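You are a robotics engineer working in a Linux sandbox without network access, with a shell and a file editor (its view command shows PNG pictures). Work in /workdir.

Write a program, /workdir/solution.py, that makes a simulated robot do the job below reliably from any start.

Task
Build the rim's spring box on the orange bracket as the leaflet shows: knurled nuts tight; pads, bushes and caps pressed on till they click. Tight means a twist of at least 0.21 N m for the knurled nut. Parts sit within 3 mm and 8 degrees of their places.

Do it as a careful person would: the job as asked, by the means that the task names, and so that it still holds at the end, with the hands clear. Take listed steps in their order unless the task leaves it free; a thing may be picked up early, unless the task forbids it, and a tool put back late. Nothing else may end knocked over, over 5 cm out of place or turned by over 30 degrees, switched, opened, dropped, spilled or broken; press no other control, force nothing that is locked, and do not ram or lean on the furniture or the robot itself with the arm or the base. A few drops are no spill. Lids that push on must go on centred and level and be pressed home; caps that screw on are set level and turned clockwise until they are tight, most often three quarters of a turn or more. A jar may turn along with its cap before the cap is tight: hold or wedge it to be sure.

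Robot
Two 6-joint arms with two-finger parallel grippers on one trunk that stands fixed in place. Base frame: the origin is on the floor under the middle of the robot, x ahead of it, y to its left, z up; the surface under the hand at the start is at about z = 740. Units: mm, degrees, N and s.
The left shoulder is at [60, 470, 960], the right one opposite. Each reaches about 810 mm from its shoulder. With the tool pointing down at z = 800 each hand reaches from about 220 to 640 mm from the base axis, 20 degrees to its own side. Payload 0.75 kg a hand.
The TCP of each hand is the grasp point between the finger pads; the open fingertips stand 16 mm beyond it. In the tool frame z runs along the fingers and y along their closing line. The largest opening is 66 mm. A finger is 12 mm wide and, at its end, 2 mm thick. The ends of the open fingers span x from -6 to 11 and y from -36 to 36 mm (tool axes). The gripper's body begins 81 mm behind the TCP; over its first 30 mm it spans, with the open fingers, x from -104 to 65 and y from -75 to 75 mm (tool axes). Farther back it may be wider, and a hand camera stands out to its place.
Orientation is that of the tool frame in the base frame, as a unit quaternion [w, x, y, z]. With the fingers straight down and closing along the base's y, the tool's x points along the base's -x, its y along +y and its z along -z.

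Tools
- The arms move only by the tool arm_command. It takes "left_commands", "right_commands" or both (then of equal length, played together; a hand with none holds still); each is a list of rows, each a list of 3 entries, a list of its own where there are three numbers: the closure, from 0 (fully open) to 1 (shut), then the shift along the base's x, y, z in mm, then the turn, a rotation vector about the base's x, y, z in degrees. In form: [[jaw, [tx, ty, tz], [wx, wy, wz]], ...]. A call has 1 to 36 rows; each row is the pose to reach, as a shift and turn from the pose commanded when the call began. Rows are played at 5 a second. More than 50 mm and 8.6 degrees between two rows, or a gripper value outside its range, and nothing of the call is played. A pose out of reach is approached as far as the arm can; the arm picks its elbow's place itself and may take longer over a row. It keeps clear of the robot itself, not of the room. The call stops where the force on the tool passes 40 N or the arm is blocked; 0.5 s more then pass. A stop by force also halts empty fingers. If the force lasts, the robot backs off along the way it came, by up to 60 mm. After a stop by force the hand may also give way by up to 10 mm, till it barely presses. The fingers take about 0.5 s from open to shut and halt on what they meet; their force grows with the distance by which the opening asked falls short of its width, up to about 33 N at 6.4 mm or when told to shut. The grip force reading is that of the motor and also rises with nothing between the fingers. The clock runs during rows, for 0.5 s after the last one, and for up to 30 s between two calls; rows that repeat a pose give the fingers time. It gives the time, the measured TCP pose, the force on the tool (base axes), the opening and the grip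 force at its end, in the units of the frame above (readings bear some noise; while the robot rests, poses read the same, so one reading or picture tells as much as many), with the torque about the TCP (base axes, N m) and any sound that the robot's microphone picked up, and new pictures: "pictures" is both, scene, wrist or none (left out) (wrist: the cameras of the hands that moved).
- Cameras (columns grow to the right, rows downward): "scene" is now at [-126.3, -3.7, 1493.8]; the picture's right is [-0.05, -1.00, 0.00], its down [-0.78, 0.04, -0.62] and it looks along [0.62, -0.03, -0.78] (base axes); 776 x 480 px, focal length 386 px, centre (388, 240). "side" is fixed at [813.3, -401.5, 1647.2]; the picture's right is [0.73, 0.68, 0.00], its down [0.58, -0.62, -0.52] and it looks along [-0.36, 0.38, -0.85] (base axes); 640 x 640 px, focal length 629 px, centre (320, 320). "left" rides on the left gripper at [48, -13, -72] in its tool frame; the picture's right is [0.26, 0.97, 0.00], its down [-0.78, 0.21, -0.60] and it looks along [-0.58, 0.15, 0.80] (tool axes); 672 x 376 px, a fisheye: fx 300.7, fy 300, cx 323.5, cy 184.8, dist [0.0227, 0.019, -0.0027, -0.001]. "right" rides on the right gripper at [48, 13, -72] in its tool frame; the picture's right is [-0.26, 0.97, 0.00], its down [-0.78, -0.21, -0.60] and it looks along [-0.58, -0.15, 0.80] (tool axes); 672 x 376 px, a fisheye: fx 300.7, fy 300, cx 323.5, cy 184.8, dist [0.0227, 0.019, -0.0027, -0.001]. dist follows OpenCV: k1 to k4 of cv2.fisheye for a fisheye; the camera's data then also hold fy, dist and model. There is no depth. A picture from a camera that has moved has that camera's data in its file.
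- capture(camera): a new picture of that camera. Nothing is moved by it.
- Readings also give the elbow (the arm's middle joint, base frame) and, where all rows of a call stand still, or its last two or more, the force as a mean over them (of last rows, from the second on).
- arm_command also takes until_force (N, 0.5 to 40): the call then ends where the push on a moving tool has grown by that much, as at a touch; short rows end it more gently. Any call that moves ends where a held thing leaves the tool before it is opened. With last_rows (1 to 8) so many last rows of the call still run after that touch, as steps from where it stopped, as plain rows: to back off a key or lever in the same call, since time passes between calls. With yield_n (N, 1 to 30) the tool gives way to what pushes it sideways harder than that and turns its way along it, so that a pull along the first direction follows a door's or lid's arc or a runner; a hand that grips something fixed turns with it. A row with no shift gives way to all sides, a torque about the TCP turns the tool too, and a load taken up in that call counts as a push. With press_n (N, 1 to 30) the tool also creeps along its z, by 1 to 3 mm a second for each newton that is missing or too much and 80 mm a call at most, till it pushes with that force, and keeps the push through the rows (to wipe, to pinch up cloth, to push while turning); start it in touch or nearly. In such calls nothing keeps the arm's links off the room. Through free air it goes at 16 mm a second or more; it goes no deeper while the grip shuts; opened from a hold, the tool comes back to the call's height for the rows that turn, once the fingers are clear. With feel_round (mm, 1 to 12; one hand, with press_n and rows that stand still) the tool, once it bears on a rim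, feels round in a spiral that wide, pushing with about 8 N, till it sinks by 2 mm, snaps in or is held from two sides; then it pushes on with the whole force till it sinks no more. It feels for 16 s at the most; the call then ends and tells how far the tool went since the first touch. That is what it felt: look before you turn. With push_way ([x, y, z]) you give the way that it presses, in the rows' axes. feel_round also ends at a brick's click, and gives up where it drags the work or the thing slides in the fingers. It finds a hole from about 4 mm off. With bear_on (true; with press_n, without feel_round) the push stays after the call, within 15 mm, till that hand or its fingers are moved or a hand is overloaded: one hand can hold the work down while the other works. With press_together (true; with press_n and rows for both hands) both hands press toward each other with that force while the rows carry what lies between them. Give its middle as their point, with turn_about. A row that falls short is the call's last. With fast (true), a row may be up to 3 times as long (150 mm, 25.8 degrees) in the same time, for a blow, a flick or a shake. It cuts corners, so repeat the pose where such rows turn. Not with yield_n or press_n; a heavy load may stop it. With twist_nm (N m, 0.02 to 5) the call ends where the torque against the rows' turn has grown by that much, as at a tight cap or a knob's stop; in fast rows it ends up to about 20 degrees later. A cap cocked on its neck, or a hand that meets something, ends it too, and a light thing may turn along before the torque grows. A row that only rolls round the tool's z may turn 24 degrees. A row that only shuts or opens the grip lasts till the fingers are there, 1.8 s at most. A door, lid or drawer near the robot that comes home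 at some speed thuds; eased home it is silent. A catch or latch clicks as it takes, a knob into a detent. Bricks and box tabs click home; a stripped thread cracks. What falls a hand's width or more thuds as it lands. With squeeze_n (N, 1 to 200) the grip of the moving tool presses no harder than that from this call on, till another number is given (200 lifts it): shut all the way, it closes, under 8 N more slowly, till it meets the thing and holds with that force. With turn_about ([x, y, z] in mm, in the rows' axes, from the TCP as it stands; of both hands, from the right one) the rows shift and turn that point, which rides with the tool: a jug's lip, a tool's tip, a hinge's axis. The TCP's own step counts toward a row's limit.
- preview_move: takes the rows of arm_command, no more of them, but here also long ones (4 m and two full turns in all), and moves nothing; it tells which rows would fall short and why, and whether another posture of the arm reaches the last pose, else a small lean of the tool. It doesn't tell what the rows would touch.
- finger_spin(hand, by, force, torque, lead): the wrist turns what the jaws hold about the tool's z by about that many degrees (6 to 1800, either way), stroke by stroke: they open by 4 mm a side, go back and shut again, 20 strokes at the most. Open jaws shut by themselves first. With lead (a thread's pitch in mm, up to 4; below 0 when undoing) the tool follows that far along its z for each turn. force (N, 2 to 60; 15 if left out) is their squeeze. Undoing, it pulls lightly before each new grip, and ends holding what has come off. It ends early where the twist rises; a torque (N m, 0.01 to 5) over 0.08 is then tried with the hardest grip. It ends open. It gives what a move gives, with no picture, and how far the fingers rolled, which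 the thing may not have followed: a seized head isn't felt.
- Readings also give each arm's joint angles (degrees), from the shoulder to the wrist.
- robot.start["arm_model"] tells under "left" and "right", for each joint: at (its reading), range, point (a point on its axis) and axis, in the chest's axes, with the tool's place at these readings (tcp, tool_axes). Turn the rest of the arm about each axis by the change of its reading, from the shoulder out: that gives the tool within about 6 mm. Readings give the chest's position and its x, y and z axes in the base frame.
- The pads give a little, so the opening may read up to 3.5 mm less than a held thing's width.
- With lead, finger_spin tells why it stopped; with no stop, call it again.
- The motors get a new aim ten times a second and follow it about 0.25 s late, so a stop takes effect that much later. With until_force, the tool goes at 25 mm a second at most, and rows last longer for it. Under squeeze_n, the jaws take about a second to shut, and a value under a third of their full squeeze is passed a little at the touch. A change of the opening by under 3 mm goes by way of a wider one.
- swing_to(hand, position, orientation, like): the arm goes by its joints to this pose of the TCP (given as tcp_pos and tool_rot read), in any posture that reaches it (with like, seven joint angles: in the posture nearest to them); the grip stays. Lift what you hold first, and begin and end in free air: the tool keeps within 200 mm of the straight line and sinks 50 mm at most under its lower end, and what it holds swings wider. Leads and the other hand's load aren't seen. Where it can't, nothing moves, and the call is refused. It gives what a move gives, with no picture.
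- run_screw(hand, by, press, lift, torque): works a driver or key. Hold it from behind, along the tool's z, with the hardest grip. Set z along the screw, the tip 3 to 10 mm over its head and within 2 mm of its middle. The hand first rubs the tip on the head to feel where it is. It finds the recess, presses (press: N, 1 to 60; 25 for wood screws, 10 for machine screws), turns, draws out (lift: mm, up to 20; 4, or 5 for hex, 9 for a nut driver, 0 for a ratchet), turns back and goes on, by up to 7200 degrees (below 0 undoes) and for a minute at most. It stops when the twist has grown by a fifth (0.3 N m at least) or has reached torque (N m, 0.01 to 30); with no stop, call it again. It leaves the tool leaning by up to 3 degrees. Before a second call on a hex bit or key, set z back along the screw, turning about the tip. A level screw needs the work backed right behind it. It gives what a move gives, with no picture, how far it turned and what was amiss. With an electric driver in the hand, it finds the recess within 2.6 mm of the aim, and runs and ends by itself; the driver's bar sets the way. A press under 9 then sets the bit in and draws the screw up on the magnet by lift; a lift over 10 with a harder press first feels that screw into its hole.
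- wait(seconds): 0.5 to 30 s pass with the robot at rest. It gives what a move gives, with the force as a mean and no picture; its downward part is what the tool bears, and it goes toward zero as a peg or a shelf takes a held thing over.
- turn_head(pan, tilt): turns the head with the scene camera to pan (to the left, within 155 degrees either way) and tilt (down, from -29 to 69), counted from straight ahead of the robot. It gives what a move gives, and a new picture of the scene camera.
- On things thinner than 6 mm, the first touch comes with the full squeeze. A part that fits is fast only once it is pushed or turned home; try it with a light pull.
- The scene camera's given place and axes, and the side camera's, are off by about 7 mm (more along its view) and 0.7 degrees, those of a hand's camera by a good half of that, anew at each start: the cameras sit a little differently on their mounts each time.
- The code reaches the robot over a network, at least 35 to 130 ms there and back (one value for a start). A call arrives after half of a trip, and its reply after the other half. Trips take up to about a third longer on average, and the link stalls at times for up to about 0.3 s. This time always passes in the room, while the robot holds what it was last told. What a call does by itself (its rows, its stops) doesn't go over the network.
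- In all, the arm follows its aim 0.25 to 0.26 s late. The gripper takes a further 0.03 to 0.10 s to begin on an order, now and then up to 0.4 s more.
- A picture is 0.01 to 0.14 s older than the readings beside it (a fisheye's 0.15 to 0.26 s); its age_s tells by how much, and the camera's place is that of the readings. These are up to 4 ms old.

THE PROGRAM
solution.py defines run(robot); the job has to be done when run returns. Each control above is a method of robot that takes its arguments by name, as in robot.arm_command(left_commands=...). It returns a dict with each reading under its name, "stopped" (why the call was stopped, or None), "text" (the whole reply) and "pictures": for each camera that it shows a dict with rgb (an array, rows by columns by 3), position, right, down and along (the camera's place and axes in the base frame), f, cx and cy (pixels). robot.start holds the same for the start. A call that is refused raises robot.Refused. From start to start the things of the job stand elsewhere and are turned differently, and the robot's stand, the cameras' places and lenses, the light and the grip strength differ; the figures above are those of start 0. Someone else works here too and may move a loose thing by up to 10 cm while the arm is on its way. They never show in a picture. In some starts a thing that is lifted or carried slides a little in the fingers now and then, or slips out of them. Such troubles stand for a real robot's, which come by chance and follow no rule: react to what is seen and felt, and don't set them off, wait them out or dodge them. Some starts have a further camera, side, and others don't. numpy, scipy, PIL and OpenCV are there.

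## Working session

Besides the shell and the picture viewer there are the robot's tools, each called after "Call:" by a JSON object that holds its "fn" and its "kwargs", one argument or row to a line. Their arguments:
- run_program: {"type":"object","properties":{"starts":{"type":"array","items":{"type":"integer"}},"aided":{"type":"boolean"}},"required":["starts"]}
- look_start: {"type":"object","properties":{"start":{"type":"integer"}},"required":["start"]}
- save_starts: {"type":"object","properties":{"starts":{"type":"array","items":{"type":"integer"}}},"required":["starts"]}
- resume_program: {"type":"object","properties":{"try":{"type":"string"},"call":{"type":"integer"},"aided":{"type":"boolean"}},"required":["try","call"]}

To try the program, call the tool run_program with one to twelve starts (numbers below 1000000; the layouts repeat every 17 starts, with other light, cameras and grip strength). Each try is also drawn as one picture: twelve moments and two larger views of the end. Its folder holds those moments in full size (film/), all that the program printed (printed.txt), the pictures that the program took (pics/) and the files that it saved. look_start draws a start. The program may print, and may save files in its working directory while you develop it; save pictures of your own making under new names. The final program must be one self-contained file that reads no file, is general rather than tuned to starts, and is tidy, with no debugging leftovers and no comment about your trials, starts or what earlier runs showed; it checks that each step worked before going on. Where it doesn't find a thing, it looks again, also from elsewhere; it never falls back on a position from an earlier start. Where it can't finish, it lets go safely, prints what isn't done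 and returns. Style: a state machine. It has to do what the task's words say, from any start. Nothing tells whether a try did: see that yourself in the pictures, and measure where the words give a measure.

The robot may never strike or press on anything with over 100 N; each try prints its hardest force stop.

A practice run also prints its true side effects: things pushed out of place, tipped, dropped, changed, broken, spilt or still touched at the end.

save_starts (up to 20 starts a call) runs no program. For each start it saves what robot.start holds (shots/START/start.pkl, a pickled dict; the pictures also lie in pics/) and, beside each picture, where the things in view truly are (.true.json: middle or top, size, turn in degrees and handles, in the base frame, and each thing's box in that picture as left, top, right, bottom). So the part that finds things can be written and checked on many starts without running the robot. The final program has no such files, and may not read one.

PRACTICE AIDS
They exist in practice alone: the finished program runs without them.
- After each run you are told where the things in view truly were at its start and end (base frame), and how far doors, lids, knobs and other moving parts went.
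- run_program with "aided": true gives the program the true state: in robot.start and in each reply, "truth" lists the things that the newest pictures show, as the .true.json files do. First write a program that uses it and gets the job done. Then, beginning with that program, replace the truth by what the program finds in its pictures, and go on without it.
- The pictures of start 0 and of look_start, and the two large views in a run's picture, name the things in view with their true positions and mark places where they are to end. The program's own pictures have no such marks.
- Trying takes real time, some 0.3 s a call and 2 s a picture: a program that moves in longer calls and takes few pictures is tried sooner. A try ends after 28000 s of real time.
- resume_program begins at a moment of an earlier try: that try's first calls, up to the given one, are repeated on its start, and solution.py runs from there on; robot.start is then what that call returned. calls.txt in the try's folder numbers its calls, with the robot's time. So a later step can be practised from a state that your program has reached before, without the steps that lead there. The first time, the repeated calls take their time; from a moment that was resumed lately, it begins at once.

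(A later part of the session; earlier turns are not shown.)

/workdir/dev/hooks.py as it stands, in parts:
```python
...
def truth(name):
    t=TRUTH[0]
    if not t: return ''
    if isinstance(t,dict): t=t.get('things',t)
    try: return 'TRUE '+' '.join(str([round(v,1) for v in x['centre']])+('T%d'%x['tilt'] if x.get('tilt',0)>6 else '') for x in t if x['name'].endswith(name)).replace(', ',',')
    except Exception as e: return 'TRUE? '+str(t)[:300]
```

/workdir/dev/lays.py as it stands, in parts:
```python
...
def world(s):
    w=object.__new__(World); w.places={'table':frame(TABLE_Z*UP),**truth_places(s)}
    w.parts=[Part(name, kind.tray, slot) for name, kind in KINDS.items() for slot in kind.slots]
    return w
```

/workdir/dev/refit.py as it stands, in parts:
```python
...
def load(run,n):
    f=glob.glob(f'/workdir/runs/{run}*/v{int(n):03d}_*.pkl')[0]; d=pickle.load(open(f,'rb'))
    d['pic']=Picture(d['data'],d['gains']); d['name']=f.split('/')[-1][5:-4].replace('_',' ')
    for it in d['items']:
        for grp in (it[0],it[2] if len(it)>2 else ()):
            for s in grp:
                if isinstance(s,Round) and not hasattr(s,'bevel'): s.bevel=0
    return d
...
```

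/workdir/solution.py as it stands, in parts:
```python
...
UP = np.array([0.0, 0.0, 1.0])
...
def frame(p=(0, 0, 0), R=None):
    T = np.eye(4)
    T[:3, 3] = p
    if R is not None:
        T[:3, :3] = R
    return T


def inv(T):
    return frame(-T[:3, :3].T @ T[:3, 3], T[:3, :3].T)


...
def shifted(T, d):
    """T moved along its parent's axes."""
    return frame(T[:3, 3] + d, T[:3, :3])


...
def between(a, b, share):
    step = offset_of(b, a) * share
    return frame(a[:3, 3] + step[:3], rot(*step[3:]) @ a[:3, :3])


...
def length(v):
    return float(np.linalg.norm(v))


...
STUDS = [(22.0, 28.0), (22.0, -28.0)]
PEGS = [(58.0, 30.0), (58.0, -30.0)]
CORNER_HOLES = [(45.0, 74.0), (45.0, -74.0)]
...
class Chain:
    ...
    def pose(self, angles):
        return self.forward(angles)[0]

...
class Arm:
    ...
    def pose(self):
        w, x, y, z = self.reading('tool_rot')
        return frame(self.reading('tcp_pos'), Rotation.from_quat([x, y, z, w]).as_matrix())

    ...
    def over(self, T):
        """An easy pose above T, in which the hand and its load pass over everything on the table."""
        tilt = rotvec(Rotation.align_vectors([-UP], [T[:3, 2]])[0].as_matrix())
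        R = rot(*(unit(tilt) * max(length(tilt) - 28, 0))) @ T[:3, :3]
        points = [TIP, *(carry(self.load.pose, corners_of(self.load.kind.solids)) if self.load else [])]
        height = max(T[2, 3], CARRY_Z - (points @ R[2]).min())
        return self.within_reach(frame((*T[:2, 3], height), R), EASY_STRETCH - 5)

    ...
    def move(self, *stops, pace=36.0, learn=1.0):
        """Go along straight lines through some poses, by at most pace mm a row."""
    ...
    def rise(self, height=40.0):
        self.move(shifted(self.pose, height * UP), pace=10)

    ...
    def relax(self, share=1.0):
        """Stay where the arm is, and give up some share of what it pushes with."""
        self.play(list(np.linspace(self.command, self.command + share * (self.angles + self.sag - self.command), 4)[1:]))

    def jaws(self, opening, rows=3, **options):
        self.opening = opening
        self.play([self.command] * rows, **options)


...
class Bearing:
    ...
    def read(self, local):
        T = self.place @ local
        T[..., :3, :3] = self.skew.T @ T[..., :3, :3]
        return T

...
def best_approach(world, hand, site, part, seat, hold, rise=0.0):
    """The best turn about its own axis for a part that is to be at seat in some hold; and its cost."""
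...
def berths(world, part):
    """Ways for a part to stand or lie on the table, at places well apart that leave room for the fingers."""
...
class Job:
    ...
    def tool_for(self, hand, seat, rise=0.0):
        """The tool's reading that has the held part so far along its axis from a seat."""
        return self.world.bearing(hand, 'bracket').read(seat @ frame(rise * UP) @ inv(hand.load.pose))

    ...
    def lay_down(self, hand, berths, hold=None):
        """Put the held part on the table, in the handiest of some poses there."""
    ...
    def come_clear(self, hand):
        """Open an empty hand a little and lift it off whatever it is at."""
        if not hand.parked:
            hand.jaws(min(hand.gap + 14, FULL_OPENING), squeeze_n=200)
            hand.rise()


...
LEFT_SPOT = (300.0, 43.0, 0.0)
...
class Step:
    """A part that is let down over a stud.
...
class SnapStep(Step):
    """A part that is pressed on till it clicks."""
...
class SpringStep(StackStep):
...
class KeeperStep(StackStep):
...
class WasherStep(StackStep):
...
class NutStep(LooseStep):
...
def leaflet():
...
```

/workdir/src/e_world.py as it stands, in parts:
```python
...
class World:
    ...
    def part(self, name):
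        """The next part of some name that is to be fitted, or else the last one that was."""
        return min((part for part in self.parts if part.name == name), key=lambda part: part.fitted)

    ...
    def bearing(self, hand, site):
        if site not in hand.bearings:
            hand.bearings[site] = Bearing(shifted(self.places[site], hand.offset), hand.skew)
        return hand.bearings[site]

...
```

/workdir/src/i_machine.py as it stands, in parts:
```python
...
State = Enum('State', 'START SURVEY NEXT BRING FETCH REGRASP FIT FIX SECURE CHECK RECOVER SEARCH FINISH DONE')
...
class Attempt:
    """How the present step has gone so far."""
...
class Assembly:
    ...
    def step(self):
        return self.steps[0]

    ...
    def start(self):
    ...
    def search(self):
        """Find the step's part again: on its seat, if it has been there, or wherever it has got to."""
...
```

```bash
cd /workdir; cat dev/hooks.py; grep -n "#dev" src/a_geometry.py src/d_arm.py | cut -c1-220; cat src/d_arm.py | sed -n 1,379p | grep -v "#dev" | sed -n 60,379p
```

```text
"""dev-only logging"""
import pickle, numpy as np, time
np.set_printoptions(precision=1,suppress=True,linewidth=220)
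N=[0]; LINK=[None]; TRUTH=[None]
def log(*a):
    t=LINK[0].latest['time'] if LINK[0] else 0
    with open('log.txt','a') as f: print(f'[{t:6.1f} #{LINK[0].calls if LINK[0] else 0}]',*a,file=f)
def keep(tag,picture,items,**more):
    N[0]+=1
    name=f'v{N[0]:03d}_{tag.replace(" ","_")}'
    pickle.dump(dict(data=picture.data,gains=picture.gains,items=items,truth=TRUTH[0],**more),open(name+'.pkl','wb'))
    return name
def ckpt(m,tag):
    l=m.job.link; r,l.robot=l.robot,None; full=l.latest; l.latest={k:v for k,v in full.items() if k!='pictures'}
    pickle.dump(m,open(f'ck_{tag}.pkl','wb')); l.robot,l.latest=r,full
    log('CKPT',tag,'call',l.calls)
def restore(robot,run,tag):
    import glob
    m=pickle.load(open(sorted(glob.glob(f"/workdir/runs/{run}*/ck_{tag}.pkl"),key=len)[0],'rb')); m.job.link.robot=robot; LINK[0]=m.job.link
    import c_kit
    for p in m.world.parts: p.kind=c_kit.KINDS[p.name]
    return m
def said(r):
    return ' | '.join(l for l in r['text'].split('\n') if not l.startswith(('left_','right_','chest','head ','time','left joints','right joints','stops so far')))

NAMES={'bush':'bush','pad':'pad','rocker':'rocker','pin':'hinge pin','pin cap':'pin cap','cup':'cup','spring':'spring','keeper':'keeper','washer':'washer','nut':'nut','thread cap':'thread cap'}
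def truth(name):
    t=TRUTH[0]
    if not t: return ''
    if isinstance(t,dict): t=t.get('things',t)
    try: return 'TRUE '+' '.join(str([round(v,1) for v in x['centre']])+('T%d'%x['tilt'] if x.get('tilt',0)>6 else '') for x in t if x['name'].endswith(name)).replace(', ',',')
    except Exception as e: return 'TRUE? '+str(t)[:300]
src/a_geometry.py:11:import sys; sys.path.insert(0, '/workdir/dev')  #dev
src/a_geometry.py:12:from hooks import log, keep, LINK, TRUTH, ckpt, restore, said, truth  #dev
src/d_arm.py:1:from c_kit import *  #dev
src/d_arm.py:32:        LINK[0] = self; self.calls = 0  #dev
src/d_arm.py:35:        self.calls += 1  #dev
src/d_arm.py:36:        if self.latest['time'] > 2800: raise SystemExit('dev cap')  #dev
src/d_arm.py:41:        if reply.get('truth'): TRUTH[0] = reply['truth']  #dev
src/d_arm.py:44:        if said(reply).strip() and control != 'capture': log('SAID', said(reply))  #dev
src/d_arm.py:160:            log('      play', len(batch), 'cmd', batch[-1], 'q', self.angles, 'sag', self.sag, round(stretch(self.side, self.pose)), self.reading('force'))  #dev
src/d_arm.py:229:            log('    settle', miss, round(across, 1), round(miss @ way, 1), 'tilt', round(tilt, 1))  #dev
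src/d_arm.py:273:            log('      roll', round(turn), 'q', self.angles, self.reading('torque'), self.reading('force'), self.gap)  #dev
src/d_arm.py:296:            log('true up', sway, tilt.round(2).tolist(), self.sag)  #dev
src/d_arm.py:349:        log(self.side, 'mount', untwist(inv(self.told_mount) @ fit.pose), round(fit.share, 2), keep('cal', picture, [(shape, fit.pose)]))  #dev
            pivots.append(carry(T, pivot))
            axes.append(T[:3, :3] @ axis)
            T = T @ frame(pivot - R @ pivot, R)
        T = T @ self.tool
        return T, np.c_[np.radians(np.cross(axes, carry(T, point) - pivots)), axes].T

    def pose(self, angles):
        return self.forward(angles)[0]

    def solve(self, goal, angles):
        """Joint angles, near those given, that put the tool at goal."""
        for _ in range(30):
            T, slopes = self.forward(angles)
            step = np.linalg.solve(slopes.T @ slopes + 0.01 * np.eye(6), slopes.T @ offset_of(goal, T))
            angles = angles + step * min(1, 15 / max(np.abs(step).max(), 1e-9))
            if np.abs(step).max() < 0.003:
                break
        return np.r_[angles[:5], wrap(angles[5])]


class Arm:
    """One arm, steered joint by joint in the frame of its own readings.

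    Each joint's command leads its goal by the joint's dead band, in the way that it is to go,
    and by its sag, which is learnt from the moves through free air.
    """

    def __init__(self, link, side):
        self.link, self.side = link, side
        self.chain = Chain(link.latest['arm_model'][side], link.latest['chest position'])
        self.opening = FULL_OPENING
        self.load = None
        self.start_afresh()

    def start_afresh(self):
        """Take the measured pose for the commanded one, as the robot does after a stop."""
        self.command, self.sag = self.angles, np.zeros(6)

    def reading(self, name):
        return self.link.latest[f'{self.side}_{name}']

    @property
    def pose(self):
        w, x, y, z = self.reading('tool_rot')
        return frame(self.reading('tcp_pos'), Rotation.from_quat([x, y, z, w]).as_matrix())

    @property
    def angles(self):
        return self.chain.solve(self.pose, np.array(self.reading('joint angles'))[self.chain.used])

    @property
    def gap(self):
        return self.reading('finger_gap')

    @property
    def jaw(self):
        return float(np.clip(1 - self.opening / FULL_OPENING, 0, 1))

    @property
    def parked(self):
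        return length(self.pose[:3, 3] - PARKING[self.side]) < 30

    @property
    def holding(self):
        return self.load is not None and self.gap > max(self.load.kind.width - 4, 2)

    def within_reach(self, T, reach=FULL_STRETCH):
        """T, drawn in toward the shoulder if the arm is too short for it."""
        wrist = T[:3, 3] - HAND_LENGTH * T[:3, 2] - SHOULDERS[self.side]
        excess = length(wrist[:2]) - np.sqrt(max(reach ** 2 - wrist[2] ** 2, 0))
        return shifted(T, -max(excess, 0) * unit(wrist * [1, 1, 0]))

    def over(self, T):
        """An easy pose above T, in which the hand and its load pass over everything on the table."""
        tilt = rotvec(Rotation.align_vectors([-UP], [T[:3, 2]])[0].as_matrix())
        R = rot(*(unit(tilt) * max(length(tilt) - 28, 0))) @ T[:3, :3]
        points = [TIP, *(carry(self.load.pose, corners_of(self.load.kind.solids)) if self.load else [])]
        height = max(T[2, 3], CARRY_Z - (points @ R[2]).min())
        return self.within_reach(frame((*T[:2, 3], height), R), EASY_STRETCH - 5)

    def play(self, commands, **options):
        """Send a row for each set of joint commands, and more where they lie far apart."""
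        rows, last = [], self.command
        for command in commands:
            step = offset_of(self.chain.pose(command), self.chain.pose(last))
            count = int(max(length(step[:3]) / 46, length(step[3:]) / 8.2, *np.abs(command - last) / STRIDE)) + 1
            rows += list(np.linspace(last, command, count + 1)[1:])
            last = command
        while rows:
            count = 36 if np.ptp([row[5] for row in rows]) < 120 else 20
            batch, rows, start = rows[:count], rows[count:], self.chain.pose(self.command)
            steps = [offset_of(self.chain.pose(row), start).tolist() for row in batch]
            sent = {f'{self.side}_commands': [[self.jaw, step[:3], step[3:]] for step in steps]}
            reply = self.link.call('arm_command', **sent, **options)
            self.command = batch[-1]
            if reply['stopped']:
                self.start_afresh()
                raise Trouble(f'the {self.side} arm was {reply["stopped"]}')
            if 'out of reach' in reply['text'] and np.abs(self.angles + self.sag - self.command).max() > 2.5:
                self.start_afresh()
                raise Trouble(f'the {self.side} arm does not reach')

    def drive(self, path, learn):
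        """Lead the joints through a list of angles; learn is the share of the miss put down to sag."""
        start = last = self.angles
        lead, commands, moved = self.command - start, [], np.zeros(6, bool)
        for angles in path:
            moving = np.abs(angles - last) > 0.004
            lead = np.where(moving, self.sag + DEAD_BAND * np.sign(angles - last), lead)
            commands.append(angles + lead)
            last, moved = angles, moved | moving
        taken_up = self.command + 0.85 * (commands[0] - path[0] + start - self.command)
        self.play([taken_up, taken_up + 0.3 * (commands[0] - taken_up), *commands, commands[-1]])
        if length(self.reading('force')) < 19:
            self.sag = np.clip(self.sag + learn * moved * np.clip(last - self.angles, -3, 3), -12, 12)

    def move(self, *stops, pace=36.0, learn=1.0):
        """Go along straight lines through some poses, by at most pace mm a row."""
        last, path = self.pose, [self.angles]
        for stop in stops:
            step = offset_of(stop, last)
            count = int(max(length(step[:3]) / pace, length(step[3:]) / 7)) + 1
            for k in range(count):
                path.append(self.chain.solve(self.within_reach(between(last, stop, (k + 1) / count)), path[-1]))
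            last = stop
        self.drive(path[1:], learn)

    def travel(self, goal):
        """Go up, over everything on the table, and come down on a pose."""
        first, last = self.over(self.pose), self.over(goal)
        halfway = self.chain.pose((self.angles + self.chain.solve(last, self.angles)) / 2)
        self.move(shifted(self.pose, (first - self.pose)[2, 3] / 2 * UP), first,
                  frame((first[:3, 3] + last[:3, 3]) / 2, halfway[:3, :3]),
                  last, shifted(goal, (last - goal)[2, 3] / 2 * UP), goal)

    def rise(self, height=40.0):
        self.move(shifted(self.pose, height * UP), pace=10)

    def park(self):
        if not self.parked:
            self.travel(frame(PARKING[self.side], pointing(0)))

    def trim(self, goal, point, way):
        """Correct the miss of a point of the tool across a way, with the wrist alone.

        The wrist swings back and comes again, since a small step would not break it loose.
        """
        angles = self.angles
        miss = np.r_[carry(goal, point) - carry(self.pose, point), offset_of(goal, self.pose)[3:]]
        weights = block_diag(np.eye(3) - np.outer(way, way), 0.4 * np.eye(3))
        slopes = self.chain.forward(angles, point)[1] * WRIST
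        target = angles + np.linalg.lstsq(weights @ slopes, weights @ miss, rcond=None)[0]
        command = target + self.sag + DEAD_BAND * WRIST
        self.play([command - 1.2 * WRIST, command, command])
        self.sag = self.sag + 0.5 * WRIST * (target - self.angles)

    def settle(self, goal, within, short, point=TIP, way=UP):
        """Bring a point of the tool to its goal, within so many mm across a way and short along it."""
        for attempt in range(9):
            miss = carry(self.pose, point) - carry(goal, point)
            across, along = length(np.cross(miss, way)), abs(miss @ way)
            tilt = length(offset_of(goal, self.pose)[3:])
            ease = 1 + 0.07 * attempt
            if miss @ way > short + 2 and self.reading('force') @ way > 11:
                raise Trouble(f'the {self.side} hand has come down on something')
            if across > 6 or along > short * ease or tilt > 2.2 * ease:
                self.move(*[shifted(goal, 12 * way)] * bool(miss @ way < 10), goal, pace=5, learn=0.7)
            elif across > within * ease:
                self.trim(goal, point, way)
            else:
                return

    def arc(self, point):
        """The way that a point of the tool rises when the shoulder alone moves."""
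        slope = self.chain.forward(self.angles, point)[1][:3] @ SHOULDER
        return unit(slope) * np.sign(slope[2])

    def dip(self, depth, point):
        """Lower a point of the tool by the shoulder alone, the surest way to go a few mm."""
        angles = self.angles
        change = -depth * SHOULDER / (self.chain.forward(angles, point)[1][2] @ SHOULDER)
        rest = angles + self.sag + DEAD_BAND * np.sign(change)
        self.play([rest + change * share for share in (-0.2, 0.33, 0.67, 1, 1)])

    def push(self, way, amount, point=TIP):
        """Push harder along a way, by so many mm of the arm's give; gives the force that way."""
        slopes = way @ self.chain.forward(self.angles, point)[1][:3]
        change = amount * SOFTNESS * slopes / (SOFTNESS * slopes @ slopes)
        self.play([self.command + change * share for share in (0.33, 0.67, 1, 1)])
        return -way @ self.reading('force')

    def feel_round(self, way, force):
        """Push along a way and feel round in a spiral till the load sinks into its seat."""
        rows = {f'{self.side}_commands': [[1.0, [0, 0, 0], [0, 0, 0]]] * 3}
        self.link.call('arm_command', **rows, press_n=force, feel_round=4.5, push_way=way.tolist())
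        self.start_afresh()

    def roll(self, angle, pace=21.0, **options):
        """Turn the last joint alone to an angle, by pace degrees a row; gives why it stopped, if it did."""
        while abs(angle - self.command[5]) > 0.01:
            turn = float(np.clip(angle - self.command[5], -min(160, 30 * pace), min(160, 30 * pace)))
            axis = self.chain.forward(self.command)[1][3:] @ ROLL
            shares = [*np.linspace(0, 1, int(abs(turn) / pace) + 2)[1:], 1]
            rows = [[self.jaw, [0, 0, 0], (axis * turn * share).tolist()] for share in shares]
            stopped = self.link.call('arm_command', **{f'{self.side}_commands': rows}, **options)['stopped']
            if stopped:
                self.start_afresh()
                return stopped
            self.command = self.command + turn * ROLL
        return None

    def true_up(self):
        """Learn the true axis of the commanded pose, so that a roll leaves the other joints at rest.

        The wrist's joints show how the tool sways in a half turn through free air.
        """
        self.travel(self.within_reach(frame(self.pose[:3, 3] * [1, 1, 0] + (CARRY_Z + 30) * UP, pointing(0)), 500))
        back = self.command[5]
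        for end in (90, -90, 90):
            self.roll(-end)
            angles, first = self.angles, self.chain.pose(self.command)
            self.roll(end)
            sway, second = (self.angles - angles)[3:5], self.chain.pose(self.command)
            slopes = np.linalg.inv(self.chain.forward(self.command)[1])[3:5, 3:] @ (second - first)[:3, :2]
            tilt = np.linalg.solve(slopes, sway)
            command = self.chain.solve(second @ frame(R=rot(*tilt)), self.command)
            self.sag, self.command = self.sag + command - self.command, command
            if length(sway) < 0.4:
                break
        self.roll(back)

    def relax(self, share=1.0):
        """Stay where the arm is, and give up some share of what it pushes with."""
        self.play(list(np.linspace(self.command, self.command + share * (self.angles + self.sag - self.command), 4)[1:]))

    def jaws(self, opening, rows=3, **options):
        self.opening = opening
        self.play([self.command] * rows, **options)


class Hand(Arm):
    """An arm with its camera, what it holds, and what it knows of where things are."""

    def __init__(self, link, side):
        super().__init__(link, side)
        data = link.latest['pictures'][side]
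        self.gains = grey_gains(data['rgb'])
        self.told_mount = inv(Picture(data, self.gains).told) @ self.pose
        self.mount = self.told_mount
        self.skew = np.eye(3)
        self.offset = np.zeros(3)
        self.bearings = {}

    def photograph(self):
        return Picture(self.link.call('capture', camera=self.side)['pictures'][self.side], self.gains)

    def fingers_in_view(self):
        return placed(fingers(self.gap), self.mount)

    def in_view(self):
        """The fingers and what they hold, in the camera's frame."""
        held = placed(self.load.kind.solids, self.mount @ self.load.pose) if self.load else []
        return self.fingers_in_view() + held

    def calibrate(self):
        """Find how the camera really sits, from the outline of the open fingers against the table."""
        for roll in (0, 40, -80):
            if roll:
                self.roll(self.command[5] + roll)
            if self.find_fingers(self.photograph()):
                return

    def find_fingers(self, picture):
        shape = fingers(FULL_OPENING)
        moves = [frame((x, y, z)) for x in range(-12, 13, 2) for y in range(-10, 11, 2) for z in range(-14, 15, 2)]
        guess, _ = best_guess(picture, shape[:2], self.told_mount, moves, placed(shape[2:], self.told_mount))
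        fit = Fit(picture, shape[:2], guess, (5, 5, 5, 0.35, 0.35, 0.35), placed(shape[2:], guess),
                  reaches=(8, 6, 4, 3), step=1.0)
        self.mount = fit.pose
        return fit.share > 0.75


class Bearing:
    """How one hand's readings relate to a site: where it stands, and how the tool is skewed there."""

    def __init__(self, place, skew):
        self.place, self.skew, self.first = place, skew, None

    @property
    def known(self):
        return self.first is not None

    def local(self, read):
        return inv(self.place) @ frame(read[:3, 3], self.skew @ read[:3, :3])

    def read(self, local):
        T = self.place @ local
        T[..., :3, :3] = self.skew.T @ T[..., :3, :3]
        return T

    def learn(self, read, local):
        """Take in that the tool is at local while it reads as read."""
        whole = local[:3, :3] @ read[:3, :3].T
        turn = heading(self.skew) - heading(whole)
        trusted = not self.known and abs(wrap(heading(self.place) + heading(whole))) < 11
        level = rot(z=heading(self.place) if trusted else turn)
        self.skew = level @ whole
        self.place = frame(read[:3, 3] - level @ local[:3, 3], level)
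        self.first = self.first if self.known else self.place
```

```bash
cd /workdir; cat > dev/t_stress.py <<'EOF'
import sys, os, re; sys.path.insert(0,'/workdir/src')
from i_machine import *
import i_machine, hooks
def start_no():
    m=re.search(r'start(\d+)',os.getcwd()); return int(m.group(1)) if m else 0
def one(places,h,k=0): return frame((*places[k],h))
def mk(name,k):
    D=20.5
    return {'bush':lambda:SnapStep('bush','left',one(CORNER_HOLES,0,k),4,LEFT_SPOT),
     'pad':lambda:SnapStep('pad','left',one(PEGS,4,k),8,LEFT_SPOT),
     'cup':lambda:Step('cup','left',one(STUDS,24.5-D,k)),
     'spring':lambda:SpringStep('spring','right',one(STUDS,28.5-D,k)),
     'keeper':lambda:KeeperStep('keeper','right',one(STUDS,68.5-D,k)),
     'washer':lambda:WasherStep('washer','right',one(STUDS,81.5-D,k)),
     'nut':lambda:NutStep('nut','right',one(STUDS,83.5,k)),
     'thread cap':lambda:SnapStep('thread cap','right',one(STUDS,97.3,k),10.7)}[name]()
class Stress(Assembly):
    def __init__(s,robot):
        super().__init__(robot)
        n=s.n=start_no(); s.rng=np.random.default_rng(n); s.quick=False; s.misaim=0
        g=n%12
        if g<3:
            s.steps=leaflet()[2:7]; s.misaim=[2,7,0][g]; s.cap=1250
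            if g==2: s.steps[3].drop=True
        else:
            s.quick=True; s.cap=1050
            L=[['washer','nut','washer','thread cap','keeper','spring'],['cup','spring','keeper','washer','nut','thread cap'],['bush','pad','bush','pad','cup','cup'],
               ['spring','spring','keeper','keeper','nut','thread cap'],['washer','washer','thread cap','nut','keeper']][g%5]
            s.steps=[]
            for i,nm in enumerate(L):
                k=L[:i].count(nm) if nm not in('nut','thread cap') else int(nm=='nut')
                st=mk(nm,k); st.drop=True; s.steps.append(st)
        log('PLAN',[x.name for x in s.steps])
        job=s.job; lu=job.line_up
        def line_up(hand,seat,rise,nose):
            r=lu(hand,seat,rise,nose)
            if hand.load.name=='pin' and s.misaim>0:
                s.misaim-=1; a=s.rng.uniform(0,6.28); d=s.rng.uniform(3.5,7)*np.array([np.cos(a),0,np.sin(a)])
                b=s.world.bearing(hand,'bracket'); b.place=shifted(b.place,d); log('MISAIM',d)
                hand.move(shifted(hand.pose,d),pace=5,learn=0)
            return r
        job.line_up=line_up
        c=job.link.call
        def call(*a,**k):
            if job.link.latest['time']>s.cap: raise SystemExit('cap')
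            return c(*a,**k)
        job.link.call=call
    def fit(s):
        st,hand,job=s.step,s.hand,s.job
        if getattr(st,'drop',False):
            st.drop=False; u=s.rng.uniform(-0.5,0.95)
            seat,_=best_approach(s.world,hand,'bracket',hand.load,st.entry,inv(hand.load.pose),st.rise)
            a=hand.over(hand.pose); b=hand.over(job.tool_for(hand,seat,st.rise))
            if u<0: hand.move(between(hand.pose,a,1+2*u))
            else: hand.move(a,frame(a[:3,3]+(b[:3,3]-a[:3,3])*u,a[:3,:3]))
            hand.jaws(hand.load.kind.width+7); hand.jaws(0,rows=5,squeeze_n=30)
            log('FORCED DROP',st.name,round(u,2),hand.pose[:3,3]); s.t0=job.link.latest['time']
        return super().fit()
    def secure(s):
        if not s.quick: return super().secure()
        st,now=s.step,s.now
        s.hand.rise()
        z={'nut':92.5}.get(st.name)
        if z is None and st.name in('cup','spring','keeper','washer'):
            z=4.0
            for p in s.world.parts:
                if p.fitted and length(p.pose[:2,3]-st.seat[:2,3])<3: z=max(z,p.pose[2,3]+{'cup':4,'spring':40,'keeper':13,'washer':2}.get(p.name,0))
        now.part.site,now.part.pose,now.part.fitted='bracket',(frame((*st.seat[:2,3],z)) if z else st.seat),True
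        log('RECOVERED',st.name,'in',round(s.job.link.latest['time']-s.t0),'setbacks',now.setbacks)
        s.job.link.clicked=False; s.steps.pop(0); s.now=Attempt()
        return State.NEXT
    def recover(s):
        if s.quick and s.now.setbacks>6:
            log('GAVE UP',s.step.name,truth(s.step.name))
            for h in s.job.hands.values():
                h.relax()
                if h.holding: s.job.lay_down(h,berths(s.world,h.load))
                h.load=None; s.job.come_clear(h)
            p=s.now.part
            if p: s.world.parts.remove(p)
            s.steps.pop(0); s.now=Attempt()
            return State.SURVEY
        return super().recover()
i_machine.ckpt=lambda *a:None
def run(robot):
    Stress(robot).run()
EOF
grep -n "def part" -A8 src/e_world.py; cat S; cat L; python3 -c "
import sys; sys.path.insert(0,'dev'); import t_stress"; cp solution.py solution_051.py; ls runs | tail -3
```

```text
70:    def part(self, name):
71-        """The next part of some name that is to be fitted, or else the last one that was."""
72-        return min((part for part in self.parts if part.name == name), key=lambda part: part.fitted)
73-
74-    def seen_from(self, site, other):
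75-        return inv(self.places[site]) @ self.places[other]
76-
77-    def on_table(self, site, pose, part):
78-        """The middle of a part that has some pose at a site, in the table's frame."""
#!/bin/bash
# S run : one-line summary of each start
for d in $(ls -d /workdir/runs/$1*|sort -V); do echo "$(basename $d) steps=$(grep -E 'CKPT [0-9]+ ' $d/log.txt|tail -1|awk '{print $(NF-2)}') $(grep -E 'TROUBLE|Error|DOUBTS' $d/log.txt | sed 's/^\[ *\([0-9]*\)[.0-9]* #\([0-9]*\)\]/#\2/; s/TROUBLE //; s/; the commanded.*//; s/stopped: stopped in row//' | cut -c1-${W:-95} | head -${N:-6} | tr '\n' '|')"; done
#!/bin/bash
# L run [from-pattern] [grep -v pattern]
f=$(ls -d /workdir/runs/$1*|head -1)/log.txt
sed -n "/${2:-.}/,\$p" $f | sed 's/ spread \[[^]]*\]//; s/  */ /g; s/\[ /[/g; s/ \]/]/g; s/^\[[0-9.]* #\([0-9]*\)\]/\1/' | grep -Ev "${3:-NOTHING}|^ *File|^ *~|^ *\^" | cut -c1-${W:-150}
051_start221
051_start222
051_start223
```

```bash
cd /workdir; grep -n "getcwd\|robot.start" dev/t_*.py dev/driver*.py | head; sed -n 1,60p src/d_arm.py | cut -c1-160 | sed -n 25,50p; ls runs/051_start223 | head -20
```

```text
dev/t_stress.py:5:    m=re.search(r'start(\d+)',os.getcwd()); return int(m.group(1)) if m else 0
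class Link:
    """The robot, its latest readings, and whether it has heard a part click on and not pop off again."""

    def __init__(self, robot):
        self.robot = robot
        self.latest = robot.start
        self.clicked = False
        LINK[0] = self; self.calls = 0  #dev

    def call(self, control, **arguments):
        self.calls += 1  #dev
        if self.latest['time'] > 2800: raise SystemExit('dev cap')  #dev
        try:
            reply = getattr(self.robot, control)(**arguments)
        except self.robot.Refused as refusal:
            raise Trouble(f'{control} was refused: {refusal}') from None
        if reply.get('truth'): TRUTH[0] = reply['truth']  #dev
        if 'time' in reply:
            self.latest = reply
        if said(reply).strip() and control != 'capture': log('SAID', said(reply))  #dev
        for sound in re.findall('snap|click|pop', str(reply.get('heard'))):
            self.clicked = sound != 'pop'
        return reply


class Chain:
calls.txt
film
film.png
pics
printed.txt
solution.py
```

```bash
cd /workdir; python3 - <<'EOF'
s=open('dev/t_stress.py').read()
s=s.replace('''def start_no():
    m=re.search(r'start(\\d+)',os.getcwd()); return int(m.group(1)) if m else 0
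''','''def start_no(robot):
    m=re.search(r'start(\\d+)',os.getcwd())
    if m: return int(m.group(1))
    for k in range(12):
        try:
            os.mkdir(f'/workdir/ctr/{k}'); return 300+k
        except FileExistsError: continue
        except OSError: break
    return int(robot.start['pictures']['scene']['rgb'].astype(int).sum())
''').replace('n=s.n=start_no();','n=s.n=start_no(robot); log("N",n,os.getcwd());')
open('dev/t_stress.py','w').write(s)
EOF
rm -rf ctr; mkdir ctr; chmod 777 ctr; cp dev/t_stress.py solution.py
```

```text
(no output)
```

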